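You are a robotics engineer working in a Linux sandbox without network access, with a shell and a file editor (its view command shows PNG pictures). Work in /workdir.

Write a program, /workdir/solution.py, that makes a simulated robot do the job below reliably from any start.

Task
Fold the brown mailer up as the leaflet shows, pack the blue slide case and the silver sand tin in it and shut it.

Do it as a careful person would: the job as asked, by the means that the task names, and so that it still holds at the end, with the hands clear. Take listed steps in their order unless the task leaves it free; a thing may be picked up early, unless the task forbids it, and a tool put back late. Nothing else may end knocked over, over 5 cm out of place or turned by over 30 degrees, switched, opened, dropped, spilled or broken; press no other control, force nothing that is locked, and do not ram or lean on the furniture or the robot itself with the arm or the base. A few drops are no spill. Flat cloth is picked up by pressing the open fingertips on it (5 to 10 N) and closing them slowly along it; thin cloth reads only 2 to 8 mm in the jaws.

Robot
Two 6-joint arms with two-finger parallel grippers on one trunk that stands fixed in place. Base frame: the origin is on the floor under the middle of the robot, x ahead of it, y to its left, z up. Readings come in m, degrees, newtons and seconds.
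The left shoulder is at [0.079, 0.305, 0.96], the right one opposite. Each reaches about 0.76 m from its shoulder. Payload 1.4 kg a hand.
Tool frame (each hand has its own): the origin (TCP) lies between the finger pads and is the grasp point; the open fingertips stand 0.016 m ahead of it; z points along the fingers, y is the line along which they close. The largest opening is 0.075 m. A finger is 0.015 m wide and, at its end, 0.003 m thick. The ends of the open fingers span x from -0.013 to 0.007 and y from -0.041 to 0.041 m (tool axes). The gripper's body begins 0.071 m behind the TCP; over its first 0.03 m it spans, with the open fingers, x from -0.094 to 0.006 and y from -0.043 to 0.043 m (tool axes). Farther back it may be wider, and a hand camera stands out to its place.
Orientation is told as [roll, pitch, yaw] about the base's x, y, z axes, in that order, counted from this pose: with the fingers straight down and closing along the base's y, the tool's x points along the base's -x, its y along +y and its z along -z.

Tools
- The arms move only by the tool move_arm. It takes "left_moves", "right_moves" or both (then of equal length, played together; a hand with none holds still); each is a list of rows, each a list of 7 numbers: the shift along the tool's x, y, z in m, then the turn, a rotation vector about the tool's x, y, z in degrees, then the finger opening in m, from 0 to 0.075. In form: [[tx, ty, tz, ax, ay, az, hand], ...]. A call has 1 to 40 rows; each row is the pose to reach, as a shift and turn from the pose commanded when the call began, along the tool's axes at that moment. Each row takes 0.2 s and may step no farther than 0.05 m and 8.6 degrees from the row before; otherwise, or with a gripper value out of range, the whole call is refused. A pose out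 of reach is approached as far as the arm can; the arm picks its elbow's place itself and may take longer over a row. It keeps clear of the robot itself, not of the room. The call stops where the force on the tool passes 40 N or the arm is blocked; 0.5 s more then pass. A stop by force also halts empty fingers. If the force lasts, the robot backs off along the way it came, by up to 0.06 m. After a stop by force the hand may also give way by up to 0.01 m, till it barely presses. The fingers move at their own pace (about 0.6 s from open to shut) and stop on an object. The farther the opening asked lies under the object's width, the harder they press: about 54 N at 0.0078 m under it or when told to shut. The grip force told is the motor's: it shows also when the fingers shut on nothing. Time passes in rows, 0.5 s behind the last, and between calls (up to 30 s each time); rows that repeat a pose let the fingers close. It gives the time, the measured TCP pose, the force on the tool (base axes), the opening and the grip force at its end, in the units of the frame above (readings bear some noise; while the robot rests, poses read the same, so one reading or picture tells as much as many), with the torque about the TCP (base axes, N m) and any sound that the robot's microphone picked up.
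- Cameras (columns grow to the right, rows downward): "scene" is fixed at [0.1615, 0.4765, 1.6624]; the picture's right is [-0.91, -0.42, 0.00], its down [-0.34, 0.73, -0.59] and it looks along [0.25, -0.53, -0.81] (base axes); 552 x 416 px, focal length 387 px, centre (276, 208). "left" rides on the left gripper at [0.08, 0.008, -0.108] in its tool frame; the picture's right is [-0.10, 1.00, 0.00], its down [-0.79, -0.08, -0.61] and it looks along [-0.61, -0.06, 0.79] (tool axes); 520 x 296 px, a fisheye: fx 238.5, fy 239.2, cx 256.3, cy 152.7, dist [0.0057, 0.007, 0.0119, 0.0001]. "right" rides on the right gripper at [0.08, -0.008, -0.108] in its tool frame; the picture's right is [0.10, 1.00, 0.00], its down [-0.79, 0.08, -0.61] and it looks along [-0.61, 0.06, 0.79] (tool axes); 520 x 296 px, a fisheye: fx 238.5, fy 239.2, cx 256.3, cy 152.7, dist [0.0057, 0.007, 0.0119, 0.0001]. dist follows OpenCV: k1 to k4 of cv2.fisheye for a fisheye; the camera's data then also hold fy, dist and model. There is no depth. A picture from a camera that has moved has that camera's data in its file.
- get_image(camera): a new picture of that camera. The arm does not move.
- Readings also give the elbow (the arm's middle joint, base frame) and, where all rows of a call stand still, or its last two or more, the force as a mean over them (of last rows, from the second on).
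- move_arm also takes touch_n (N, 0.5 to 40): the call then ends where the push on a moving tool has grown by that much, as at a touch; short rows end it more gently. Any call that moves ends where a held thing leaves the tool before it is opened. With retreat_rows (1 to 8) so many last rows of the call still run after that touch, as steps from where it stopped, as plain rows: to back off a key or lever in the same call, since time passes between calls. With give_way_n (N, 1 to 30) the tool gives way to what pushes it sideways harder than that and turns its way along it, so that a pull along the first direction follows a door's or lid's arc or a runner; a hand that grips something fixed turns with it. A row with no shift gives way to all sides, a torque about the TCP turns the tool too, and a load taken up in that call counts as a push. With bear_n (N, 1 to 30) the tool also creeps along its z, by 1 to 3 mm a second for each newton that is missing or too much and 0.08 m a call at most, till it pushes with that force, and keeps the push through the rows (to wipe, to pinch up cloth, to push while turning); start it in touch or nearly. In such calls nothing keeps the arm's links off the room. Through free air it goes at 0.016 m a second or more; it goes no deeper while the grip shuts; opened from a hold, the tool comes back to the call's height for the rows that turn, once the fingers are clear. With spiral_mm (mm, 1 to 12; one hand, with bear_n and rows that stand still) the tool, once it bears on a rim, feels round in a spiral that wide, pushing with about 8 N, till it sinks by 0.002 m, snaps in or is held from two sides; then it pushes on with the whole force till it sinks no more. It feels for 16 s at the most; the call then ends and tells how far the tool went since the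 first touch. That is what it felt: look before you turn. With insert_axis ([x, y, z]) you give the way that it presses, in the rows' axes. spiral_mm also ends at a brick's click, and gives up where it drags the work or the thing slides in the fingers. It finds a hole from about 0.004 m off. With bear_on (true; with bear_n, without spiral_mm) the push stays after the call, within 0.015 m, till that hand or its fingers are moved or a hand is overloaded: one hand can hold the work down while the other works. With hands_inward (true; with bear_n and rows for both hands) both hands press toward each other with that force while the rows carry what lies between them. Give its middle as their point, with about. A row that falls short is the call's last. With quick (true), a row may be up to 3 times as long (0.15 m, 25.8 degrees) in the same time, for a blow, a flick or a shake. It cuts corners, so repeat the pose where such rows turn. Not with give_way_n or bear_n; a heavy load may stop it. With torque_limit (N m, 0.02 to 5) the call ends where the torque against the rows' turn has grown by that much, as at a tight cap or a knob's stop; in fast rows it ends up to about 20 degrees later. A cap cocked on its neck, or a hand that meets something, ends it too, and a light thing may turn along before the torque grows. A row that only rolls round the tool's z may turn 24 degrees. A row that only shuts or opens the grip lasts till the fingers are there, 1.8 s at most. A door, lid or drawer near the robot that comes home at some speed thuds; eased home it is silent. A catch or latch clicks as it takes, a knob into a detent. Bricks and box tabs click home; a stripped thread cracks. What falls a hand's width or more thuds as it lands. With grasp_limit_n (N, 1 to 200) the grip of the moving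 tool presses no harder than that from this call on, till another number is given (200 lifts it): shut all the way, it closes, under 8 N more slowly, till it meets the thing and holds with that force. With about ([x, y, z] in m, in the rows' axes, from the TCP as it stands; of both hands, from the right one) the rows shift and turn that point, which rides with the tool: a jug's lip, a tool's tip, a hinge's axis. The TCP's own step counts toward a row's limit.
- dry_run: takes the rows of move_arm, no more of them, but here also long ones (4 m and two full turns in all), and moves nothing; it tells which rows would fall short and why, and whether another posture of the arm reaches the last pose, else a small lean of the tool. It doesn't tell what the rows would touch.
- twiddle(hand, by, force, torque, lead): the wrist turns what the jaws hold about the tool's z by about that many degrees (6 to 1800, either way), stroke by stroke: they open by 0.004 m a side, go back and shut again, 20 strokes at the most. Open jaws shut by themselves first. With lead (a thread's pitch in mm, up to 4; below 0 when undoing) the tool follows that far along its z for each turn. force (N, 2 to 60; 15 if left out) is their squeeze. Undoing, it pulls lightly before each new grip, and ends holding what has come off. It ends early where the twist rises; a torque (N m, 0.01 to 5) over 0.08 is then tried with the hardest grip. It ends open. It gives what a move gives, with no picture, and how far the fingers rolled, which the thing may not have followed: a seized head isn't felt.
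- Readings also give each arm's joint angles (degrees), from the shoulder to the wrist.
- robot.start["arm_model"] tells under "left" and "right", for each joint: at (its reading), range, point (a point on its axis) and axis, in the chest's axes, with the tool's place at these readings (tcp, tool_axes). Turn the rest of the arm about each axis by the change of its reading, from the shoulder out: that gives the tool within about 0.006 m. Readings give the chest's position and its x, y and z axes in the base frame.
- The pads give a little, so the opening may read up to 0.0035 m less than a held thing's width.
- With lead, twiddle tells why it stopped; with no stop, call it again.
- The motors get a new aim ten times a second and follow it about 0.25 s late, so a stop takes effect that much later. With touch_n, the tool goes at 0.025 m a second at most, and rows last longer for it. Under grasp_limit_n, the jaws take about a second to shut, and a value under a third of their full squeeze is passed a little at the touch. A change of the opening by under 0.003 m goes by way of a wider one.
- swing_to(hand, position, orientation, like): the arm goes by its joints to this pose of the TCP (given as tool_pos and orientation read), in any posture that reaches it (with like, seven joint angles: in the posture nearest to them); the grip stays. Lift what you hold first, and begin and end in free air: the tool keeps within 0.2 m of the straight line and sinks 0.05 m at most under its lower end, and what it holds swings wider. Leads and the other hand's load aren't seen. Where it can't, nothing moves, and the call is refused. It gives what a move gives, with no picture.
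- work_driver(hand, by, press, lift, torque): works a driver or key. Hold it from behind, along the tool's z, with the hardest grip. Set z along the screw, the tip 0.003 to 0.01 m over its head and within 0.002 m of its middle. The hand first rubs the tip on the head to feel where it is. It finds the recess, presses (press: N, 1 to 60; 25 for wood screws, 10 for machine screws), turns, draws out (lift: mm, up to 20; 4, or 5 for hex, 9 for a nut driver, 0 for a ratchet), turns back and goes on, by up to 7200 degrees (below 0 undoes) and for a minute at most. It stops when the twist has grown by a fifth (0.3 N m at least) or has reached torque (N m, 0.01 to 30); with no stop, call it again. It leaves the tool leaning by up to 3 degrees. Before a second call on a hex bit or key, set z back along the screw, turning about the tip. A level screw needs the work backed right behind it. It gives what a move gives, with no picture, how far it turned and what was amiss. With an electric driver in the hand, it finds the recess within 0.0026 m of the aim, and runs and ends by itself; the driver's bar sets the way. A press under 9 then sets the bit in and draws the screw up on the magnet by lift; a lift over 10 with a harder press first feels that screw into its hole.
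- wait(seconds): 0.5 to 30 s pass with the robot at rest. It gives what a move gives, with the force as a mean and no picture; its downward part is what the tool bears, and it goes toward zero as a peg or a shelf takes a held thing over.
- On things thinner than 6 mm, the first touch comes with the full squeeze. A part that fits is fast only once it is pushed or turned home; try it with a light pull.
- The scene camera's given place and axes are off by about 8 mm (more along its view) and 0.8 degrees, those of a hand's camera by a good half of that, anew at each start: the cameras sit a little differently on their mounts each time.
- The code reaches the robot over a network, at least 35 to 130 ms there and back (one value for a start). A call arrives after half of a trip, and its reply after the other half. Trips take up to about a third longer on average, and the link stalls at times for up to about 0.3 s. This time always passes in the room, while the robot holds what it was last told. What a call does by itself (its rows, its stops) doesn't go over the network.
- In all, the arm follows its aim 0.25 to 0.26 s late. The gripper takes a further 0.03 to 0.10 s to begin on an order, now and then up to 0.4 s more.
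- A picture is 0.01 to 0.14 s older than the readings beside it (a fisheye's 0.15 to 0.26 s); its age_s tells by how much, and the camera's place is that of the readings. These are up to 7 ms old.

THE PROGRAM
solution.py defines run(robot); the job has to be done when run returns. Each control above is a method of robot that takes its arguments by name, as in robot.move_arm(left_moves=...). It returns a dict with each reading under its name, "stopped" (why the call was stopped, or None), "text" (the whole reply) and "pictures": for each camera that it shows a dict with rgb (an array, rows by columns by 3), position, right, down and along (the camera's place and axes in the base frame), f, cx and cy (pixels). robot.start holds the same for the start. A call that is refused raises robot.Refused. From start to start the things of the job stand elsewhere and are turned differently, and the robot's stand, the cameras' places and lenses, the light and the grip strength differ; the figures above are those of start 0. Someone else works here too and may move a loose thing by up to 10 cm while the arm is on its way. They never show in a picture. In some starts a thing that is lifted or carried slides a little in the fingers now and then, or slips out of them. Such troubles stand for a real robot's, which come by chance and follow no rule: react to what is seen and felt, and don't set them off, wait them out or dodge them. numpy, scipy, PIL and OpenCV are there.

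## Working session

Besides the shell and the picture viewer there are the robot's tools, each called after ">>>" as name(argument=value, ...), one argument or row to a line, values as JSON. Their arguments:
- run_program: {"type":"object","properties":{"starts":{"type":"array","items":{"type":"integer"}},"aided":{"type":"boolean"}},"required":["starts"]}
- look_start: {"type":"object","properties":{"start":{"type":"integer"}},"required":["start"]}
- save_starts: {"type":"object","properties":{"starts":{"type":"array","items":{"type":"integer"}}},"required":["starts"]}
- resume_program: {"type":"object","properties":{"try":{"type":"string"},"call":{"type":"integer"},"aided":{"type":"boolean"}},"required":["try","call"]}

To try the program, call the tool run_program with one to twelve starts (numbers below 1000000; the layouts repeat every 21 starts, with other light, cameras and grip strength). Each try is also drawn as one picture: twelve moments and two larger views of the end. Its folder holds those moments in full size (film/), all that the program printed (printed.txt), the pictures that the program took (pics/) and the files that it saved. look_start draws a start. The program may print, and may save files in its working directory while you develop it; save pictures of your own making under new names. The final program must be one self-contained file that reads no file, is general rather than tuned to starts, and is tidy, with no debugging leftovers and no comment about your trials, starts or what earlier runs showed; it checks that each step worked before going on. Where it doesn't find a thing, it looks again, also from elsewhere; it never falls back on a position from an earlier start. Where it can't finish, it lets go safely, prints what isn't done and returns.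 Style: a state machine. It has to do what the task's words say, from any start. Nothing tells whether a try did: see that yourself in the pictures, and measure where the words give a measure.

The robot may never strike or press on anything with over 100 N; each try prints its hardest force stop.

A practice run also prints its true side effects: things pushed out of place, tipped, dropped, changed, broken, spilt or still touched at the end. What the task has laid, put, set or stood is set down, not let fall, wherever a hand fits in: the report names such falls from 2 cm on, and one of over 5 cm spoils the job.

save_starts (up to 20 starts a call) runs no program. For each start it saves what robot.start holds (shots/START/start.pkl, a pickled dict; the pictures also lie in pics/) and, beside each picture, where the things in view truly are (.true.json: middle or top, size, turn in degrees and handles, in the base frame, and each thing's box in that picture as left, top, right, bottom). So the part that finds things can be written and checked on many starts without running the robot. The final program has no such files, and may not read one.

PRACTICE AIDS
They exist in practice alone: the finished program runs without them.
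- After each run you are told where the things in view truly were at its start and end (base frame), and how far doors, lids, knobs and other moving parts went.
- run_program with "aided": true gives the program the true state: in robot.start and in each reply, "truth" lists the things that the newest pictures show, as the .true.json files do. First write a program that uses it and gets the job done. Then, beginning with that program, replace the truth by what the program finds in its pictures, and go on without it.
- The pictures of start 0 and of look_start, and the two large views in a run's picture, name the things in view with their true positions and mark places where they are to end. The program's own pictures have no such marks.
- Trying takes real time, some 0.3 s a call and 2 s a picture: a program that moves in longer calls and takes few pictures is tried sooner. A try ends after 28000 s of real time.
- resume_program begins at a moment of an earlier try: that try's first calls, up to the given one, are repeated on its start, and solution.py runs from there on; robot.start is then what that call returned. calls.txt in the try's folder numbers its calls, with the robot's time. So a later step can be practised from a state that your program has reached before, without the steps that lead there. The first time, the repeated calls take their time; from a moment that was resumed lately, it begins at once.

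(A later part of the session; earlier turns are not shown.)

```bash
cd /workdir/dev; cat lib0.py kin.py job0.py
```

```text
import numpy as np, cv2, pickle, json
from scipy.spatial.transform import Rotation as Rot, Slerp
np.set_printoptions(precision=4, suppress=True, linewidth=160)
R0 = np.diag([-1.0, 1.0, -1.0])
def rpy(r, p, y):
    return Rot.from_euler('xyz', [r, p, y], degrees=True).as_matrix() @ R0
def to_rpy(R):
    return Rot.from_matrix(R @ R0).as_euler('xyz', degrees=True)
def rotv(axis, deg):
    a = np.asarray(axis, float)
    return Rot.from_rotvec(a / np.linalg.norm(a) * np.radians(deg)).as_matrix()
def frame(z, x=None, y=None):
    z = np.asarray(z, float); z = z / np.linalg.norm(z)
    if x is not None:
        x = np.asarray(x, float); x = x - z * (x @ z); x /= np.linalg.norm(x); y = np.cross(z, x)
    else:
        y = np.asarray(y, float); y = y - z * (y @ z); y /= np.linalg.norm(y); x = np.cross(y, z)
    return np.column_stack([x, y, z])
class Bot:
    def __init__(s, robot):
        s.r = robot; s.last = robot.start; s.cmd = {}; s.grip = {}
        for h in ('left', 'right'):
            s.cmd[h] = s.pose(h); s.grip[h] = min(0.075, max(0.0, s.last[h + '_grip_width']))
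        s.n = 0; s.log = []
    def pose(s, h):
        return np.array(s.last[h + '_tool_pos']), rpy(*s.last[h + '_orientation'])
    def interp(s, h, way, step, dstep):
        out = []; p0, Ra = s.cmd[h]; g0 = s.grip[h]
        for w in way:
            p = p0 if w[0] is None else np.asarray(w[0], float)
            R = Ra if len(w) < 2 or w[1] is None else w[1]
            g = g0 if len(w) < 3 or w[2] is None else w[2]
            rv = Rot.from_matrix(Ra.T @ R).as_rotvec()
            n = max(1, int(np.ceil(max(np.linalg.norm(p - p0) / step, np.degrees(np.linalg.norm(rv)) / dstep) - 1e-6)))
            for i in range(1, n + 1):
                out.append((p0 + (p - p0) * i / n, Ra @ Rot.from_rotvec(rv * i / n).as_matrix(), g))
            p0, Ra, g0 = p, R, g
        return out
    def go(s, left=None, right=None, step=0.04, dstep=8.0, hold=0, **kw):
        seq = {h: s.interp(h, w, step, dstep) for h, w in (('left', left), ('right', right)) if w is not None}
        n = max(len(v) for v in seq.values()) + hold
        for v in seq.values():
            v += [v[-1]] * (n - len(v))
        for i in range(0, n, 40):
            args = {}
            for h, v in seq.items():
                p0, Ra = s.cmd[h]
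                args[h + '_moves'] = [[*map(float, Ra.T @ (p - p0)), *map(float, np.degrees(Rot.from_matrix(Ra.T @ R).as_rotvec())), float(g)] for p, R, g in v[i:i + 40]]
            s.last = s.r.move_arm(**args, **kw); s.n += 1
            for h, v in seq.items():
                p, R, g = v[i:i + 40][-1]; s.cmd[h] = (p, R); s.grip[h] = g
            s.log.append(({k: v for k, v in s.last.items() if k not in ('pictures', 'text')}, dict(s.cmd)))
            short = [k + ': ' + str(v) for k, v in s.last.items() if 'out of reach' in k]
            if s.last['stopped'] or short:
                print('STOPPED', (s.last['stopped'] or '')[:70], short); s.stoptext = s.last['text']
                for h in seq: s.cmd[h] = s.pose(h)
                break
        return s.last
    def show(s, tag='', hands=('left', 'right')):
        for h in hands:
            p, R = s.pose(h)
            print(tag, h[0], 'pos', p, 'rpy', s.last[h + '_orientation'], 'err', np.round((p - s.cmd[h][0]) * 1000, 1), np.round(np.degrees(Rot.from_matrix(R @ s.cmd[h][1].T).as_rotvec()), 1), 'F', s.last[h + '_force'], 'w', s.last[h + '_grip_width'])
    def pic(s, cam):
        r = s.r.get_image(camera=cam); s.n += 1; s.lastpic = r
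        return r['pictures'][cam]
    def save(s):
        pickle.dump(s.log, open('log.pkl', 'wb'))
    def servo(s, h, p, R, g=None, n=3, tol=0.0015, axes=(1, 1, 1), cap=0.03, **kw):
        for i in range(n):
            pm, Rm = s.pose(h); e = (p - pm) * np.array(axes)
            if np.linalg.norm(e) < tol: break
            c = s.cmd[h][0] + e; d = c - p; c = p + d * min(1, cap / max(np.linalg.norm(d), 1e-9))
            s.go(**{h: [(c, R, g)]}, step=0.008, **kw)
LIM = np.array([[-148, 173], [-88, 118], [2, 175], [-88, 88], [2, 178], [-118, 118]], float)
MIR = np.diag([1.0, -1.0, 1.0])
WRIST = np.array([-0.044, 0, -0.1663])
def ik(h, p, R):
    """joint angles (deg) or None, margin (deg)"""
    if h == 'left':
        p, R = MIR @ p, MIR @ R @ MIR
    w = p + R @ WRIST - [0.06, -0.3, 0.96]
    q1 = np.arctan2(w[1], w[0]); e = np.array([np.cos(q1), np.sin(q1), 0]); n = np.array([-e[1], e[0], 0])
    z = R[:, 2]
    q5 = np.arcsin(np.clip(-z @ n, -1, 1)); a = np.arctan2(z @ e, z[2])
    if a < 0: a += 2 * np.pi
    r = w @ e - 0.02 - 0.074 * np.sin(a); hgt = w[2] - 0.074 * np.cos(a)
    d = np.hypot(r, hgt); c = (d * d - 0.264 ** 2 - 0.2522 ** 2) / (2 * 0.264 * 0.2522)
    if abs(c) > 1: return None, -(d - 0.5162) * 1000
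    b = np.arccos(c)
    q2 = np.arctan2(r, hgt) - np.arctan2(0.2522 * np.sin(b), 0.264 + 0.2522 * np.cos(b))
    q3 = b + np.radians(13.75); q4 = a - q2 - q3
    x0 = np.cos(a) * e - np.sin(a) * np.array([0, 0, 1.0])
    q6 = np.arctan2(np.cross(x0, R[:, 0]) @ z, x0 @ R[:, 0])
    q = np.degrees([q1, q2, q3, q4, q5 + np.pi / 2, q6])
    return q, min(np.min(q - LIM[:, 0]), np.min(LIM[:, 1] - q), np.degrees(b))
def fk(h, q, full=False):
    q1, q2, q3, q4, q5, q6 = np.radians(q)
    e = np.array([np.cos(q1), np.sin(q1), 0]); up = np.array([0, 0, 1.0])
    d = lambda a: np.sin(a) * e + np.cos(a) * up
    S = np.array([0.06, -0.3, 0.96]) + 0.02 * e; E = S + 0.264 * d(q2); J = E + 0.2522 * d(q2 + q3 - np.radians(13.75))
    a = q2 + q3 + q4; W = J + 0.074 * d(a); x0 = d(a + np.pi / 2)
    z = Rot.from_rotvec(x0 * (q5 - np.pi / 2)).apply(d(a)); x = Rot.from_rotvec(z * q6).apply(x0)
    R = np.column_stack([x, np.cross(z, x), z]); p = W - R @ WRIST
    pts = np.array([S, E, J, W])
    if h == 'left': p, R, pts = MIR @ p, MIR @ R @ MIR, pts @ MIR
    return (p, R, pts) if full else (p, R)
def jac(h, q):
    p, R = fk(h, q); J = np.zeros((6, 6))
    for i in range(6):
        d = np.array(q, float); d[i] += 0.01
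        p2, R2 = fk(h, d); J[:3, i] = p2 - p; J[3:, i] = Rot.from_matrix(R2 @ R.T).as_rotvec()
    return J / np.radians(0.01)
STIFF = np.array([180.0, 220.0, 180.0, 11.0, 10.5, 11.0])
def loaded(h, p, R, F, at):
    """command that leaves the tool at (p, R) while its point `at` pushes with F"""
    q, _ = ik(h, p, R); F = np.asarray(F, float)
    return fk(h, q + np.degrees(jac(h, q).T @ np.r_[F, np.cross(R @ at, F)] / STIFF))
def felt(b, h, at):
    """force that the tool's point `at` exerts, from the joints' lag"""
    p, R = b.pose(h); q, _ = ik(h, p, R); qc, _ = ik(h, *b.cmd[h]); J = jac(h, q)
    A = (J[:3] + np.cross(J[3:].T, R @ at).T).T
    w = np.array([1, 1, 1, 8, 8, 8.0])
    return np.linalg.lstsq(A * w[:, None], STIFF * np.radians(qc - q) * w, rcond=None)[0]
TABLE = 0.74
TIP = np.array([1.0, 0.0, 16.0])
SIDE = {'left': 1, 'right': -1}
OTHER = {'left': 'right', 'right': 'left'}
def aim(az, tilt, cam):
    return rotv([0, 0, 1], az) @ rotv([0, 1, 0], -tilt) @ rotv([0, 0, 1], cam) @ np.diag([1.0, -1, -1])
def unit(deg):
    return np.array([np.cos(np.radians(deg)), np.sin(np.radians(deg)), 0.0])
UP = np.array([0, 0, 1.0])
TN = {'front wall': 'front', 'back wall': 'back', 'lid': 'lid', 'tuck flap': 'tuck'}
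for _k, _s in (('left', '-'), ('right', '+')):
    TN.update({_k + ' lid wing': 'wing' + _s, _k + ' front ear': 'front_ear' + _s, _k + ' back ear': 'back_ear' + _s, _k + ' outer wall': 'outer' + _s, _k + ' wall top': 'top' + _s, _k + ' inner wall': 'inner' + _s})
class Job:
    def __init__(s, robot):
        s.r = robot; s.b = Bot(robot); s.ang = {}; s.off = {'left': np.zeros(3), 'right': np.zeros(3)}
        s.sync()
    def sync(s):
        T = tr(s.b.last)
        if 'brown mailer' in T:
            m = T['brown mailer']; s.o = np.array([*m['centre'][:2], TABLE]); s.yaw = m['yaw']; s.M = rotv(UP, m['yaw'])
        s.note()
    def note(s):
        T = tr(s.b.last); new = {v: T['brown mailer ' + k]['now'] for k, v in TN.items() if 'brown mailer ' + k in T}
        s.ang.update(new); return new
    def way(s, h, tip, R, F=None, g=None, at=TIP):
        Rw = s.M @ R; p = s.o + s.M @ (np.asarray(tip, float) + s.off[h] - R @ at) / 1000
        q, m = ik(h, p, Rw)
        if q is None or m < 0: raise RuntimeError('out of reach %s %s %s %s' % (h, tip, q, m))
        if F is not None: p, Rw = loaded(h, p, Rw, s.M @ np.asarray(F, float), at / 1000)
        return p, Rw, g
    def tip(s, h, at=TIP):
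        p, R = s.b.pose(h); return s.M.T @ (p + R @ at / 1000 - s.o) * 1000 - s.off[h]
    def force(s, h, at=TIP):
        return s.M.T @ felt(s.b, h, at / 1000)
    def go(s, h, ways, **kw):
        return s.b.go(**{h: ways}, **kw)
    def joint_path(s, h, w):
        q0, _ = ik(h, *s.b.cmd[h]); q1, _ = ik(h, w[0], w[1]); n = int(np.abs(q1 - q0).max() / 5) + 1
        return [(*fk(h, q0 + (q1 - q0) * (i + 1) / n), w[2]) for i in range(n)]
    def fly(s, h, w, **kw):
        return s.go(h, s.joint_path(h, w), **kw)
    def say(s, tag, *hs, at=TIP):
        new = s.note(); T = tr(s.b.last); m = T.get('brown mailer'); t = ''
        if m: t = 'M%s y%.0f t%.0f' % ((s.M.T @ (np.array(m['centre']) - s.o) * 1000).round(), (m['yaw'] - s.yaw + 180) % 360 - 180, m['tilt'])
        snd = [v for k, v in s.b.last.items() if 'sound' in k or 'heard' in k]
        print(tag, *['%s%s F%s w%.1f' % (h[0], s.tip(h, at).round(1), s.force(h, at).round(1), s.b.last[h + '_grip_width'] * 1000) for h in hs], '|', t, ' '.join('%s=%.0f' % kv for kv in new.items() if abs(kv[1]) > 0.5), *snd)
    def shot(s, *cams):
        for c in cams:
            s.b.pic(c); s.b.log.append(({k: v for k, v in s.b.lastpic.items() if k not in ('pictures', 'text')}, dict(s.b.cmd), c, s.b.n, dict(s.ang)))
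    def wait(s, t):
        s.b.last = s.r.wait(seconds=t); s.b.n += 1
    def rest(s, h):
        s.fly(h, (np.array([0.30, 0.42 * SIDE[h], 0.93]), aim(0, 0, 180), None))
    def press(s, h, x, y, R, z=3.0, f=14.0):
        s.fly(h, s.way(h, (x, y, 110), R, g=0.0))
        s.go(h, [s.way(h, (x, y, z + 12), R)])
        s.go(h, [s.way(h, (x, y, z), R), s.way(h, (x, y, z), R, [0, 0, -f])], step=0.006)
    def lift(s, h, z=110):
        p, R = s.b.pose(h); s.go(h, [(p + [0, 0, 0.005], R, None)], step=0.01)
        s.go(h, [(np.array([p[0], p[1], TABLE + z / 1000]), R, None)])
    def touch(s, h, x, y, R, z0=7.0, at=TIP):
        for z in np.arange(z0, z0 - 22, -3):
            s.go(h, [s.way(h, (x, y, z), R, at=at)], step=0.004)
            if s.tip(h, at)[2] - z > 2.0: return s.tip(h, at)[2]
        raise RuntimeError('no table')
    def scoop(s, h, hinge, az, length, cam, upto=48, pre=5.0, lean=-8, follow=0.0):
        """pin the free edge of a flat flap; az: direction from the edge to its crease"""
        d = unit(az); R = aim(az, -lean, cam); hinge = np.array([*hinge, 0.0]); start = hinge - d * (length + 12)
        at = np.array([0.0, -37.5 * np.sign((R.T @ d)[1]), 16.0]); W = lambda p, F=None, R=R, g=None: s.way(h, p, R, F, g, at)
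        s.fly(h, W(start + 100 * UP, g=0.075)); s.go(h, [W(start + 14 * UP)], hold=1)
        z0 = s.touch(h, *start[:2], R, at=at); s.say('touch', h, at=at)
        edge = hinge - d * length + z0 * UP
        s.go(h, [W(start + z0 * UP, -1.5 * UP), W(edge, d - 1.5 * UP), W(edge, pre * d - 1.5 * UP)], step=0.004)
        edge = edge + d * ((s.tip(h, at) - edge) @ d)
        s.go(h, [W(edge, pre * d - UP)], step=0.004); s.say('push', h, at=at)
        edge = edge + d * ((s.tip(h, at) - edge) @ d); c = edge + d * length; ways = []
        for a in (2, 5, 8, 12, 18, 24, 30, 38, upto):
            t = np.radians(a); u = -d * np.cos(t) + UP * np.sin(t); v = d * np.sin(t) + UP * np.cos(t); Ra = aim(az, -lean - follow * a, cam)
            ways.append(W(c + length * u, -pre * u + v * min(1.2, a / 12), Ra))
        s.go(h, ways[:4], step=0.004); s.say('a12', h, at=at)
        s.go(h, ways[4:6], step=0.004); s.say('a24', h, at=at)
        s.go(h, ways[6:], step=0.006); s.say('top', h, at=at)
        s.go(h, [W(c + (length + 8) * u, R=Ra), W(start - d * 10 + 70 * UP)], step=0.015); s.say('off', h, at=at)
        return z0
    def arc(s, h, hinge, az, a, r, R, moment=0.0, extra=(0, 0, 0)):
        d = unit(az); t = np.radians(a); u = -d * np.cos(t) + UP * np.sin(t); v = d * np.sin(t) + UP * np.cos(t)
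        return s.way(h, np.array([*hinge, 1.5]) + r * u - 3.5 * v, R, v * moment * 1000 / r + extra)
```

```bash
cd /workdir/dev; cat e5.py e7.py e8.py t_err.py voff.py clear.py aid.py mk 2>/dev/null; cat ../mk; ls /workdir /workdir/shots/0 /workdir/shots/0/pics
```

```text
def run(robot):
    j = Job(robot); b = j.b
    s = 1 if j.M[1, 1] > 0 else -1
    B, A = ('left', 'right') if s > 0 else ('right', 'left')
    camA, camB = 90 * s, -90 * s
    x = -32 * s
    j.press(B, x, 25, aim(-90, 50, camB)); j.say('hold', B); j.shot(B)
    z0 = j.scoop(A, (x, -54.1), 90, 63.2, camA); j.off[A][2] = z0; j.shot(A)
    R = aim(90, 50, camA)
    j.go(A, [j.way(A, (x, -140, 60), R), j.way(A, (x, -135, 10), R)], step=0.02)
    j.go(A, [j.arc(A, (x, -54.1), 90, 15, 50, R)], step=0.01); j.say('under', A)
    mom = lambda a: 0.05 + 0.11 * a / 120
    for a0, a1 in ((25, 90), (100, 140), (150, 165)):
        j.go(A, [j.arc(A, (x, -54.1), 90, a, 48, R, mom(a)) for a in range(a0, a1 + 1, 5)], step=0.01); j.say('to%d' % a1, A, B); j.shot(A)
    R = aim(90, 57, camA); t = j.tip(A)
    j.go(A, [j.way(A, (t[0], t[1], 9), R, [0, 0, -14])], step=0.006, dstep=3); j.say('flat', A)
    j.lift(B); j.say('B off', A); j.shot(B, 'scene')
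    print('CALL', b.n)
    z0 = j.scoop(B, (x * 0.5, 221.7), -90, 57.8, camB, pre=4.0); j.off[B][2] = z0; j.shot(B)
    print('CALL', b.n)
    b.save()
def trial(s, h, hinge, az, length, cam, name, tilt=0, g=0.0, pre=5.0, follow=0.0, down=1.5, roll=0, pics=False, upto=33):
    d = unit(az); Rf = lambda a: rotv(d, roll) @ aim(az, tilt - follow * a, cam); R = Rf(0); hinge = np.array([*hinge, 0.0]); start = hinge - d * (length + 6)
    at = np.array([0.0, (-37.5 if g else 2.0) * np.sign((R.T @ d)[1]), 16.0]); W = lambda p, F=None, R=R, g=None: s.way(h, p, R, F, g, at)
    s.fly(h, W(start + 60 * UP, g=g)); s.go(h, [W(start + 12 * UP)], hold=1)
    z0 = s.touch(h, *start[:2], R, z0=4, at=at)
    edge = hinge - d * (length - 5) + z0 * UP
    s.go(h, [W(start + z0 * UP, -down * UP), W(edge, d - down * UP), W(edge, pre * d - down * UP)], step=0.004)
    edge = edge + d * ((s.tip(h, at) - edge) @ d)
    s.go(h, [W(edge, pre * d - down * UP)], step=0.004); t = s.tip(h, at); out = 'z0 %.1f push %s F%s:' % (z0, t.round(1), s.force(h, at).round(1))
    if pics: s.shot(h)
    edge = edge + d * ((s.tip(h, at) - edge) @ d); c = edge + d * length
    for a in range(3, upto + 1, 3):
        t = np.radians(a); u = -d * np.cos(t) + UP * np.sin(t); v = d * np.sin(t) + UP * np.cos(t); Ra = Rf(a)
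        s.go(h, [W(c + length * u, -pre * u + v * min(1.2, a / 12), Ra)], step=0.004)
        ang = s.note().get(name, -9); out += ' %.1f/%.1f' % (ang, s.tip(h, at)[2] - z0 - length * np.sin(np.radians(ang)))
        if pics and a in (9, 15): s.shot(h)
        if ang < a - 9: break
    s.go(h, [W(c + (length + 10) * u, R=Ra), W(start - d * 10 + 50 * UP)], step=0.015)
    print('tilt', tilt, 'g', g, 'pre', pre, 'fol', follow, 'down', down, 'roll', roll, out, 'rest', s.note().get(name))
    return s.note().get(name, 0)
def run(robot):
    j = Job(robot); b = j.b
    s = 1 if j.M[1, 1] > 0 else -1
    B, A = ('left', 'right') if s > 0 else ('right', 'left')
    camA, camB = 90 * s, -90 * s
    x = -32 * s
    j.press(B, x, 25, aim(-90, 50, camB), f=18)
    for kw in (dict(pre=2.5, pics=True), dict(tilt=10), dict(tilt=8, g=0.075, pre=2.5), dict(tilt=-10), dict(pre=9), dict(down=5), dict(follow=1.0), dict(roll=5), dict(roll=-5)):
        if trial(j, A, (x, -54.1), 90, 63.2, camA, 'front', upto=21, **kw) > 3: break
    j.lift(B); j.rest(A); j.rest(B); b.save()
def run(robot):
    j = Job(robot); b = j.b; rng = np.random.default_rng(1); c = j.o + j.M @ [0, 0.05, 0]
    for h in ('left', 'right'): j.rest(h)
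    for h in ('left', 'right'):
        s = SIDE[h]; n = 0
        while n < 18:
            tilt = rng.choice([-25, 0, 25, 50, 80]); R = aim(-s * rng.uniform(0, 100), tilt, rng.uniform(-180, 180))
            p = np.array([c[0] + rng.uniform(-0.17, 0.07), c[1] + s * rng.uniform(-0.1, 0.22), TABLE + rng.uniform(0.07, 0.2)])
            q, m = ik(h, p, R)
            if m < 8: continue
            cam = p + R @ [0.08, 0, -0.108]; look = R @ [-0.45, 0, 0.89]
            low = min((p + R @ v)[2] for v in np.array([[-0.094, 0.045, -0.07], [-0.094, -0.045, -0.07], [0.1, 0, -0.11], [-0.044, 0, -0.2]]))
            if look[2] > -0.5 or cam[2] < TABLE + 0.16 or low < TABLE + 0.08 or (p + R @ [-0.094, 0, -0.2])[0] > c[0] + 0.13 or min(cam[0], (p + R @ WRIST)[0]) < 0.2: continue
            if np.linalg.norm((cam + look * (TABLE - cam[2]) / look[2] - c)[:2]) > 0.13: continue
            path = j.joint_path(h, (p, R, 0.075))
            if min((w[0] + w[1] @ v)[2] for w in path for v in np.array([[0, 0, 0.016], [0.1, 0, -0.11], [-0.094, 0, -0.07]])) < TABLE + 0.045 or max(w[0][0] for w in path) > c[0] + 0.15: continue
            j.go(h, path, hold=1); b.log.append(({k: v for k, v in b.last.items() if k not in ('pictures', 'text')}, dict(b.cmd), h)); b.pic(h); n += 1
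        j.rest(h)
    b.save()
exec(open('/workdir/dev/voff.py').read())
def true_pose(T):
    m=T['brown mailer']; A=[np.array([0,0.])]; B=[np.array(m['centre'][:2])*1000]
    y=np.radians(m['yaw']); return Mailer(*B[0],m['yaw'])
out={}
for run,M0 in (('018_start6',Mailer(460.8,53.0,171.6)),('018_start14',Mailer(417,-4,-83.9))):
    log=pickle.load(open(f'runs/{run}/log.pkl','rb')); shots=[l for l in log if len(l)>2]
    fs=[f for f in sorted(glob.glob(f'runs/{run}/pics/*.png')) if '000_' not in f]
    for h in ('left','right'):
        S=[(l[0],View(loadpic(f),np.array(l[0][h+'_tool_pos'])*1000)) for l,f in zip(shots,fs) if l[2]==h]
        E=[mount_error(v,v.pivot,rpy(*r[h+'_orientation'])) for r,v in S]; E=np.array([e for e in E if e is not None]); mo=np.median(E,0)
        print(run,h,'mount',mo.round(2),E.std(0).round(2),len(E)); rows=[]
        for r,v in S:
            R=rpy(*r[h+'_orientation']); v.p=v.p+R@mo
            m,e,q,sd=fit_mailer([v],M0,[.01,.01,.01],[[6,6,6,4,4,4]],{},reaches=(30,20,14,10,7,5,4,3,3))
            qq=ik(h,v.pivot/1000,R)[0]; rows.append((qq,e[0],q,v.pivot,R))
            if run=='018_start6' and h=='left': print(qq.round(),e[0].round(1),round(q,2))
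        out[run,h]=rows
pickle.dump(out,open('dev/err.pkl','wb'))
for k,rows in out.items():
    h=k[1]; rows=[r for r in rows if r[2]>0.7]; Y=np.array([r[1] for r in rows]); sc=np.array([1,1,1,3,3,3.])
    def J6(q):
        J=jac(h,q)*np.pi/180; return np.vstack([J[:3]*1000,np.degrees(J[3:])])
    def tool(R): return np.block([[R,np.zeros((3,3))],[np.zeros((3,3)),R]])
    def base(p):
        d=p-np.array([60,300*(1 if h=='left' else -1),900]); K=np.array([[0,d[2],-d[1]],[-d[2],0,d[0]],[d[1],-d[0],0]])*np.pi/180; return np.block([[np.eye(3),K],[np.zeros((3,3)),np.eye(3)]])
    print(k,len(rows),'raw rms',np.sqrt((Y**2).mean(0)).round(1),'sd',Y.std(0).round(1))
    for name,f in (('joints',lambda r:J6(r[0])),('j+tool',lambda r:np.hstack([J6(r[0]),tool(r[4])])),('j+tool+base',lambda r:np.hstack([J6(r[0]),tool(r[4]),base(r[3])])),('+gain',lambda r:np.hstack([J6(r[0]),tool(r[4]),base(r[3]),J6(r[0])*(r[0]-[0,45,100,0,90,0])/60]))):
        A=np.vstack([f(r)*sc[:,None] for r in rows]); y=(Y*sc).ravel(); x=np.linalg.solve(A.T@A+0.2*np.eye(A.shape[1]),A.T@y)
        print('   ',name,((y-A@x).reshape(-1,6)/sc).std(0).round(2),x.round(1) if name!='j+tool+base' else '')
import os, copy, glob, time
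from scipy import ndimage
_d='/workdir/dev'
exec(open(_d+'/lib0.py').read()); exec(open(_d+'/kin.py').read())
TABLE=740.0; UP=np.array([0,0,1.0])
for _f in ('model.py','vis.py'): exec(open(os.path.join(_d,_f)).read())
from PIL import Image
def loadpic(f):
    f=f.replace('.png',''); c=json.load(open(f+'.json')); c['rgb']=np.array(Image.open(f+'.png').convert('RGB')); return c
def draw(view,mailer,sc=2,rot=False):
    im=cv2.resize(view.rgb,None,fx=sc,fy=sc,interpolation=cv2.INTER_CUBIC)
    idx,P,uv,n,o=visible_edges(view,mailer)
    if len(idx):
        off,pl,hid=find_edges(view,uv,n,o,3)
        for p,oo,f,l,h in zip(uv,o,off,pl,hid):
            col=(120,120,255) if h else ((0,255,0) if oo else (0,255,255)) if (l>0.3 and abs(f)<1.5) else (255,0,0)
            cv2.circle(im,tuple(np.round((p+0.5)*sc-0.5).astype(int)),1,col,-1)
    return im[::-1,::-1] if rot else im
def sheet(ims,cols,out='/workdir/pics/a.png'):
    h=max(i.shape[0] for i in ims); w=max(i.shape[1] for i in ims); rows=(len(ims)+cols-1)//cols
    W=np.zeros((rows*h,cols*w,3),np.uint8)
    for k,i in enumerate(ims): W[k//cols*h:k//cols*h+i.shape[0],k%cols*w:k%cols*w+i.shape[1]]=i
    Image.fromarray(W).save(out)
"""offline clearance + sketch tool"""
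import os
_d='/workdir/dev'
for _f in ('lib0.py','kin.py','cam.py','model.py'): exec(open(os.path.join(_d,_f)).read())
from PIL import Image
def _samples():
    out={}
    for n,(p,a,o,poly) in PANELS.items():
        pts=[]
        for i in range(len(poly)):
            A,B=poly[i],poly[(i+1)%len(poly)]; k=max(1,int(np.linalg.norm(B-A)/4))
            pts+=[A+(B-A)*j/k for j in range(k)]
        lo,hi=poly.min(0),poly.max(0)
        for x in np.arange(lo[0]+2,hi[0],6):
            for y in np.arange(lo[1]+2,hi[1],6):
                if cv2.pointPolygonTest(poly.astype(np.float32),(float(x),float(y)),False)>0: pts.append((x,y))
        out[n]=np.c_[np.array(pts),np.full(len(pts),1.5)]
    return out
SAMP=_samples()
def hulls(g):
    H={}
    for s in (1,-1):
        for nm,secs in (('tip',((0,2.5),(12,4.7))),('fin',((12,4.7),(25,7))),('fin2',((25,7),(73,23))),('fin3',((73,23),(87,23)))):
            H[nm+'+-'[s<0]]=np.array([(x,s*(g/2+y),16-t) for t,th in secs for x in (7,-4-min(t,73)) for y in (0,th)],float)
    H['body']=np.array([(x,y,z) for x in (-94,6) for y in (-43,43) for z in (-71,-101)],float)
    H['motor']=np.array([(-44+36*np.cos(a),36*np.sin(a),z) for a in np.arange(8)*np.pi/4 for z in (-101,-200)],float)
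    H['cam']=np.array([(80+x,y,-112+z) for x in (-16,16) for y in (-22,22) for z in (-16,14)],float)
    H['stalk']=np.array([(x,y,z) for x in (0,70) for y in (-8,8) for z in (-112,-130)],float)
    return H
from scipy.spatial import ConvexHull
def sd(V,P):
    E=ConvexHull(V).equations; return (P@E[:,:3].T+E[:,3]).max(1)
def clearance(ang,p,R,g,skip=('tip',)):
    """p (TCP, box mm), R box frame; returns sorted list (mm, part, panel)"""
    F=fold(ang); res=[]
    H=hulls(g)
    for k,V in H.items():
        if k[:-1] in skip: continue
        res.append(((V@R.T+p)[:,2].min(),k,'table'))
        E=ConvexHull(V).equations
        for n,(Rn,t) in F.items():
            P=(SAMP[n]@Rn.T+t-p)@R
            res.append(((P@E[:,:3].T+E[:,3]).max(1).min()-1.5,k,n))
    return sorted(res)
def sketch(ang,hands,views=((90,0),(0,0),(0,89.9)),sc=1.1,size=(560,420),c=(0,30,70)):
    ims=[]; polys=[]
    for n,(Rn,t) in fold(ang).items():
        P=np.c_[PANELS[n][3],np.full(len(PANELS[n][3]),1.5)]@Rn.T+t; polys.append((P,(200,160,100),False))
    for i,(p,R,g) in enumerate(hands):
        for k,V in hulls(g).items(): polys.append((V@R.T+p,[(90,90,220),(90,200,90)][i%2],True))
    for az,el in views:
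        a,e=np.radians([az,el]); d=np.array([np.sin(a)*np.cos(e),-np.cos(a)*np.cos(e),np.sin(e)]); r=np.array([np.cos(a),np.sin(a),0]); u=np.cross(d,r)
        im=np.full((size[1],size[0],3),255,np.uint8)
        for P,col,hull in sorted(polys,key=lambda t:(t[0]@d).mean()):
            Q=P-c; uv=np.c_[size[0]/2+sc*Q@r,size[1]/2-sc*Q@u].astype(np.int32)
            if hull: uv=cv2.convexHull(uv)
            ov=im.copy(); cv2.fillPoly(ov,[uv],col); im=cv2.addWeighted(im,0.4,ov,0.6,0); cv2.polylines(im,[uv],True,(0,0,0),1)
        ims.append(im)
    return np.hstack(ims)
def aim(az,tilt,cam):
    """tool pointing toward azimuth az, tilted from straight down; cam: 0 camera up/ahead, 90 to the left of az, 180 below"""
    return rotv([0,0,1],az)@rotv([0,1,0],-tilt)@rotv([0,0,1],cam)@np.diag([1.,-1,-1])
def reach(h,o,yaw,p,R):
    M=rotv([0,0,1],yaw); q,m=ik(h,np.array([*o,0.74])+M@p/1000,M@R); return (None if q is None else q.round()),round(m)
TIP=np.array([1,0,16.])
SHORT = {'front wall': 'F', 'back wall': 'B', 'lid': 'Lid', 'tuck flap': 'Tk', 'left lid wing': 'lW', 'right lid wing': 'rW',
         'left front ear': 'lFe', 'right front ear': 'rFe', 'left back ear': 'lBe', 'right back ear': 'rBe',
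         'left outer wall': 'lO', 'left wall top': 'lT', 'left inner wall': 'lI', 'right outer wall': 'rO', 'right wall top': 'rT', 'right inner wall': 'rI'}
def tr(reply):
    return {t['name']: t for t in reply.get('truth', [])}
def angles(reply, only=None):
    T = tr(reply); m = T.get('brown mailer')
    s = '' if m is None else 'M%s y%.0f t%s ' % (m['centre'], m['yaw'], m['tilt'])
    return s + ' '.join('%s=%.0f' % (v, T['brown mailer ' + k]['now']) for k, v in SHORT.items() if 'brown mailer ' + k in T and abs(T['brown mailer ' + k]['now']) >= 0.5)
def true_frame(reply):
    m = tr(reply)['brown mailer']
    return np.array([*m['centre'][:2], 0.74]), rotv([0, 0, 1], m['yaw'])
def line(b, h, tag=''):
    p, R = b.pose(h)
    print(tag, h[0], 'p', np.round(p * 1000, 1), 'e', np.round((p - b.cmd[h][0]) * 1000, 1), 'F', b.last[h + '_force'], 'w %.1f' % (b.last[h + '_grip_width'] * 1000), '|', angles(b.last))
#!/bin/bash
cd /workdir/dev; cat lib0.py kin.py cam.py aid.py model.py job0.py "$@" > ../solution.py
/workdir:
dev
geom.py
mk
pics
runs
shots
solution.py
start0

/workdir/shots/0:
pics
start.pkl

/workdir/shots/0/pics:
000_left.json
000_left.png
000_left.true.json
000_right.json
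000_right.png
000_right.true.json
000_scene.json
000_scene.png
000_scene.true.json
```

View /workdir/start0/pics/000_scene.png

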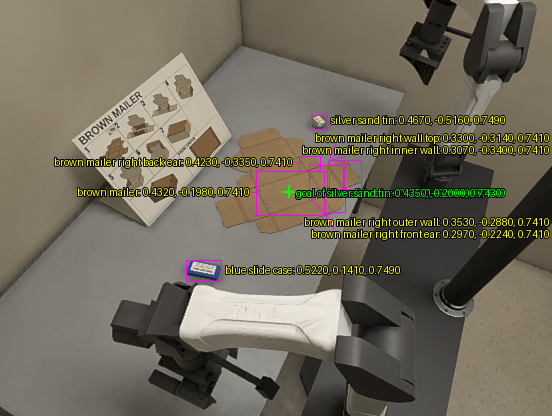

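```bash
mkdir -p /workdir/src; cd /workdir/src; cp ../dev/model.py b_model.py
cat > a_head.py <<'EOF'
"""Fold the brown mailer, pack the slide case and the sand tin in it and shut it.

Lengths are in mm, angles in degrees and forces in N; only the calls to the robot use metres.
"""
import copy

import cv2
import numpy as np
from scipy import ndimage
from scipy.spatial.transform import Rotation as Rot

TABLE = 740.0
UP = np.array([0.0, 0.0, 1.0])
HANDS = ('left', 'right')
SIDE = {'left': 1, 'right': -1}
OTHER = {'left': 'right', 'right': 'left'}


class Trouble(Exception):
    """A step that can't be carried out as things stand."""


# ---------------------------------------------------------------- geometry
def turn_by(vector):
    return Rot.from_rotvec(np.radians(vector)).as_matrix()


def turn_of(R):
    return np.degrees(Rot.from_matrix(R).as_rotvec())


def rotv(axis, angle):
    return turn_by(np.asarray(axis, float) * angle / np.linalg.norm(axis))


def unit(azimuth):
    return np.array([np.cos(np.radians(azimuth)), np.sin(np.radians(azimuth)), 0.0])


def wrap(angle, period=360):
    return (angle + period / 2) % period - period / 2


def aim(azimuth, tilt, roll):
    """Tool axes: fingers tilted from straight down toward an azimuth; roll 0 has the camera above, 90 to the left."""
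    return rotv(UP, azimuth) @ rotv([0, 1, 0], -tilt) @ rotv(UP, roll) @ np.diag([1.0, -1.0, -1.0])


# ---------------------------------------------------------------- the arms
RANGES = np.array([[-148, 173], [-88, 118], [2, 175], [-88, 88], [2, 178], [-118, 118]], float)
STIFFNESS = np.array([180.0, 220.0, 180.0, 11.0, 10.5, 11.0]) * 1000    # N mm per radian
MIRROR = {'right': np.eye(3), 'left': np.diag([1.0, -1.0, 1.0])}
SHOULDER = np.array([60.0, -300.0, 960.0])
WRIST = np.array([-44.0, 0.0, -166.3])
UPPER_ARM, FOREARM, WRIST_LINK, ELBOW_KINK = 264.0, 252.2, 74.0, 13.75
TIP = np.array([1.0, 0.0, 16.0])
OPEN = 75.0


def inverse(hand, p, R):
    """Joint angles for a pose of the TCP, and how far they stay from their limits (below 0: out of reach)."""
    M = MIRROR[hand]
    p, R = M @ p, M @ R @ M
    w = p + R @ WRIST - SHOULDER
    swing = np.degrees(np.arctan2(w[1], w[0]))
    ahead, z = unit(swing), R[:, 2]
    pitch = np.arctan2(z @ ahead, z[2]) % (2 * np.pi)
    r, h = w @ ahead - 20 - WRIST_LINK * np.sin(pitch), w[2] - WRIST_LINK * np.cos(pitch)
    bend = np.arccos(np.clip((r * r + h * h - UPPER_ARM ** 2 - FOREARM ** 2) / (2 * UPPER_ARM * FOREARM), -1, 1))
    lift = np.arctan2(r, h) - np.arctan2(FOREARM * np.sin(bend), UPPER_ARM + FOREARM * np.cos(bend))
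    elbow = bend + np.radians(ELBOW_KINK)
    x0 = np.cos(pitch) * ahead - np.sin(pitch) * UP
    q = np.r_[swing, np.degrees([lift, elbow, pitch - lift - elbow, np.arccos(np.clip(z @ unit(swing + 90), -1, 1)),
                                 np.arctan2(np.cross(x0, R[:, 0]) @ z, x0 @ R[:, 0])])]
    return q, min((q - RANGES[:, 0]).min(), (RANGES[:, 1] - q).min(), UPPER_ARM + FOREARM - np.hypot(r, h))


def forward(hand, q):
    """The TCP's place, the tool's axes, and the Jacobian (mm and radians per radian)."""
    ahead, across = unit(q[0]), unit(q[0] + 90)

    def direction(angle):
        return np.sin(np.radians(angle)) * ahead + np.cos(np.radians(angle)) * UP

    pitch = q[1] + q[2] + q[3]
    shoulder = SHOULDER + 20 * ahead
    elbow = shoulder + UPPER_ARM * direction(q[1])
    cuff = elbow + FOREARM * direction(q[1] + q[2] - ELBOW_KINK)
    wrist = cuff + WRIST_LINK * direction(pitch)
    x0 = direction(pitch + 90)
    z = rotv(x0, q[4] - 90) @ direction(pitch)
    x = rotv(z, q[5]) @ x0
    R = np.column_stack([x, np.cross(z, x), z])
    p = wrist - R @ WRIST
    axes = np.array([UP, across, across, across, x0, z])
    sweep = np.cross(axes, p - np.array([SHOULDER, shoulder, elbow, cuff, wrist, wrist]))
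    M = MIRROR[hand]
    return M @ p, M @ R @ M, np.vstack([M @ sweep.T, np.linalg.det(M) * M @ axes.T])


def leverage(hand, q, at):
    """Joint torques (N mm) for each newton that the tool's point `at` exerts."""
    _, R, J = forward(hand, q)
    return J[:3].T + np.cross(J[3:].T, R @ at)


EOF
cat > /tmp/t.py <<'EOF'
exec(open('/workdir/src/a_head.py').read())
import pickle,glob
np.set_printoptions(precision=2,suppress=True,linewidth=150)
for k in (0,3,7,11,15,19):
    s=pickle.load(open(f'/workdir/shots/{k}/start.pkl','rb'))
    for h in HANDS:
        p=np.array(s[h+'_tool_pos'])*1000; R=Rot.from_euler('xyz',s[h+'_orientation'],degrees=True).as_matrix()@np.diag([-1.,1,-1])
        q,m=inverse(h,p,R); p2,R2,J=forward(h,q)
        Jn=np.array([np.r_[forward(h,q+0.001*e)[0]-p2,np.radians(turn_of(forward(h,q+0.001*e)[1]@R2.T))]/np.radians(0.001) for e in np.eye(6)]).T
        print(k,h,p,q-s[h+'_joint angles'],round(m),np.abs(p2-p).max().round(3),np.abs(J-Jn).max().round(2),s['chest position'])
print([k for k in s.keys()]); print(s['pictures']['left'].keys())
EOF
python3 /tmp/t.py; head -c 1500 /workdir/runs/017_start6/calls.txt; cat /workdir/shots/6/pics/000_scene.true.json | head -c 2500
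```

```text
1 3.1 s move_arm
2 4.3 s move_arm
3 7.7 s move_arm
4 11.0 s move_arm
5 12.2 s move_arm
6 13.2 s move_arm
7 13.9 s move_arm
8 14.7 s move_arm
9 15.4 s move_arm
10 17.4 s move_arm
11 18.2 s move_arm
12 18.2 s get_image
13 19.2 s move_arm
14 20.0 s move_arm
15 20.8 s move_arm
16 20.8 s get_image
17 21.6 s move_arm
18 22.4 s move_arm
19 22.4 s get_image
20 24.0 s move_arm
21 24.9 s move_arm
22 26.1 s move_arm
23 27.1 s move_arm
24 27.8 s move_arm
25 28.6 s move_arm
26 29.4 s move_arm
27 31.7 s move_arm
28 32.5 s move_arm
29 33.5 s move_arm
30 34.5 s move_arm
31 35.2 s move_arm
32 36.0 s move_arm
33 36.8 s move_arm
34 37.5 s move_arm
35 39.1 s move_arm
36 40.0 s move_arm
37 41.2 s move_arm
38 42.2 s move_arm
39 42.9 s move_arm
40 43.7 s move_arm
41 44.5 s move_arm
42 46.4 s move_arm
43 47.2 s move_arm
44 48.1 s move_arm
45 48.9 s move_arm
46 49.7 s move_arm
47 50.4 s move_arm
48 52.0 s move_arm
49 53.4 s move_arm
50 54.5 s move_arm
51 55.5 s move_arm
52 56.2 s move_arm
53 57.0 s move_arm
54 57.8 s move_arm
55 60.3 s move_arm
56 61.1 s move_arm
57 62.1 s move_arm
58 62.9 s move_arm
59 63.6 s move_arm
60 64.4 s move_arm
61 65.3 s move_arm
62 66.0 s move_arm
63 66.8 s move_arm
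64 68.3 s move_arm
65 69.3 s move_arm
66 70.5 s move_arm
67 71.6 s move_arm
68 72.4 s move_arm
69 73.2 s move_arm
70 73.9 s move_arm
71 77.3 s move_arm
72 78.0 s move_arm
73 79.0 s move_arm
74 79.8 s move_arm
75 80.5 s move_arm
76 81.3 s move_arm
77 82.0 s move_arm
78 82.8 s move_arm
79 83.6 s move_arm
80 85.5 {"time_s": 0.0, "things": [{"name": "brown mailer", "centre": [0.461, 0.053, 0.741], "size": [0.176, 0.108, 0.003], "yaw": 172.0, "tilt": 0, "foot_top_z": [0.74, 0.743], "box": [204, 164, 280, 224]}, {"name": "blue slide case", "centre": [0.496, 0.336, 0.749], "size": [0.081, 0.037, 0.019], "yaw": 46.0, "tilt": 0, "foot_top_z": [0.74, 0.759], "box": [154, 261, 191, 287]}, {"name": "brown mailer inside", "top": [0.46, 0.049, 0.743], "size": [0.132, 0.081], "yaw": 172.0}, {"name": "silver sand tin", "centre": [0.424, -0.367, 0.749], "size": [0.054, 0.054, 0.018], "yaw": -23.0, "tilt": 0, "foot_top_z": [0.74, 0.758], "box": [309, 96, 325, 102]}, {"name": "brown mailer right lid wing", "centre": [0.337, -0.1, 0.741], "handles": [[0.313, -0.107, 0.741]], "moves": "turns", "axis": [0.15, 0.99, 0.0], "pivot": [0.36, -0.102, 0.741], "now": 0.0, "shut_open": [90.0, 0.0], "box": [290, 154, 321, 178]}, {"name": "brown mailer right back ear", "centre": [0.341, -0.014, 0.741], "handles": [[0.324, -0.008, 0.741]], "moves": "turns", "axis": [0.15, 0.99, 0.0], "pivot": [0.364, -0.02, 0.741], "now": 0.0, "shut_open": [90.0, 0.0], "box": [280, 179, 303, 202]}, {"name": "brown mailer lid", "centre": [0.436, -0.114, 0.741], "moves": "turns", "axis": [-0.99, 0.15, 0.0], "pivot": [0.444, -0.063, 0.741], "now": -0.0, "shut_open": [90.0, 0.0], "box": [246, 128, 310, 177]}, {"name": "brown mailer tuck flap", "centre": [0.424, -0.194, 0.741], "handles": [[0.421, -0.214, 0.741]], "moves": "turns",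 "axis": [-0.99, 0.15, 0.0], "pivot": [0.429, -0.166, 0.741], "now": -0.0, "shut_open": [90.0, 0.0], "box": [268, 119, 316, 151]}, {"name": "brown mailer back wall", "centre": [0.448, -0.032, 0.741], "moves": "turns", "axis": [-0.99, 0.15, 0.0], "pivot": [0.453, 0.0, 0.741], "now": -0.0, "shut_open": [90.0, 0.0], "box": [230, 150, 292, 194]}, {"name": "brown mailer right outer wall", "centre": [0.342, 0.071, 0.741], "moves": "turns", "axis": [0.15, 0.99, 0.0], "pivot": [0.374, 0.066, 0.741], "now": -0.0, "shut_open": [90.0, 0.0], "box": [256, 195, 299, 237]}, {"name": "brown mailer right wall top", "centre": [0.308, 0.076, 0.741], "moves": "turns", "axis": [0.15, 0.99, 0.0], "pivot": [0.311, 0.075, 0.741], "now": 0.0, "shut_open": [90.0, 0.0], "box": [276, 207, 300, 237]}, {"name": "brown mailer right inner wall", "centre": [0.274, 0.081, 0.741], "handles": [[0.251, 0.084, 0.741]], "moves": "turns", "axis": [0.15, 0.99, 0.0], "pivot": [0.305, 0.076, 0.741], "now": 0.0, "shut_open": [90.0, 0Traceback (most recent call last):
  File "/tmp/t.py", line 10, in <module>
    print(k,h,p,q-s[h+'_joint angles'],round(m),np.abs(p2-p).max().round(3),np.abs(J-Jn).max().round(2),s['chest position'])
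                ~^~~~~~~~~~~~~~~~~~~~~
ValueError: operands could not be broadcast together with shapes (6,) (7,) 
```

```bash
cd /workdir/src; sed -i "s/q-s\[h+'_joint angles'\]/q-np.delete(s[h+'_joint angles'],2)/" /tmp/t.py; python3 /tmp/t.py; python3 - <<'EOF'
import pickle
s=pickle.load(open('/workdir/shots/6/start.pkl','rb'))
print(s['text'][:1500])
EOF
```

```text
0 left [309.2 372.3 948.8] [ 0.01  0.04 -0.06  0.    0.01  0.01] 19 0.0 0.0 [0.0, -0.0, 0.96]
0 right [ 181.3 -531.3 1025.7] [-0.01 -0.02 -0.07  0.01 -0.04 -0.01] 2 0.0 0.0 [0.0, -0.0, 0.96]
3 left [273.5   4.6 952.8] [ 0.03  0.03 -0.1   0.01  0.02  0.03] 12 0.0 0.0 [0.0001, 0.0, 0.9599]
3 right [ 293.3 -265.1 1027.6] [-0.04  0.02 -0.06  0.02  0.01 -0.04] 2 0.0 0.0 [0.0001, 0.0, 0.9599]
7 left [ 252.7  466.1 1005.3] [-0.    0.02  0.01  0.07 -0.03 -0.  ] 7 0.0 0.0 [0.0001, -0.0001, 0.96]
7 right [ 267.5 -457.6  990.7] [-0.06  0.06 -0.03  0.   -0.    0.03] 10 0.0 0.0 [0.0001, -0.0001, 0.96]
11 left [275.1 440.4 997.1] [-0.03 -0.02  0.02 -0.03  0.04  0.07] 9 0.0 0.0 [-0.0001, -0.0, 0.9602]
11 right [ 244.7 -485.5  952.9] [-0.04  0.02  0.02  0.05  0.   -0.04] 18 0.0 0.0 [-0.0001, -0.0, 0.9602]
15 left [351.3 493.2 950.8] [0.03 0.05 0.01 0.09 0.03 0.03] 14 0.0 0.0 [0.0, -0.0, 0.96]
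15 right [ 240.8 -483.7 1000.9] [-0.05 -0.   -0.06  0.04 -0.01  0.05] 8 0.0 0.0 [0.0, -0.0, 0.96]
19 left [ 238.8  485.6 1021.1] [ 0.01 -0.   -0.04  0.06 -0.03  0.01] 3 0.0 0.0 [-0.0, -0.0, 0.9599]
19 right [326.  -73.5 951.8] [ 0.05 -0.04  0.11 -0.08  0.03 -0.05] 14 0.0 0.0 [-0.0, -0.0, 0.9599]
['stopped', 'text', 'time', 'left_tool_pos', 'left_orientation', 'left_force', 'left_moment', 'left_grip_width', 'left_grasp_force', 'left_joint angles', 'left_elbow', 'right_tool_pos', 'right_orientation', 'right_force', 'right_moment', 'right_grip_width', 'right_grasp_force', 'right_joint angles', 'right_elbow', 'chest position', 'chest axes', 'pictures', 'arm_model']
dict_keys(['position', 'right', 'down', 'along', 'f', 'cx', 'cy', 'fy', 'dist', 'model', 'age_s', 'rgb'])
time: 0.0
left_tool_pos: [0.316, 0.541, 0.9526]
left_orientation: [0.5, 0.0, 0.1]
left_force: [-1.0, -0.5, 0.0]
left_moment: [0.04, 0.0, 0.02]
left_grip_width: 0.075
left_grasp_force: 0.0
left_joint angles: [-38.6, 25.0, 0.0, 80.2, 74.5, 90.4, -38.5]
left_elbow: [0.1625, 0.3827, 1.1983]
right_tool_pos: [0.3101, -0.1254, 0.9529]
right_orientation: [0.4, -0.2, 0.1]
right_force: [-0.6, -0.1, -0.2]
right_moment: [0.01, 0.01, 0.01]
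right_grip_width: 0.075
right_grasp_force: 0.0
right_joint angles: [30.6, 15.2, 0.0, 93.4, 71.0, 89.8, 30.5]
right_elbow: [0.1377, -0.2544, 1.218]
chest position: [0.0, -0.0001, 0.96]
chest axes: [[1.0, -0.0002, 0.0], [0.0002, 1.0, 0.0], [0.0, 0.0, 1.0]]
```

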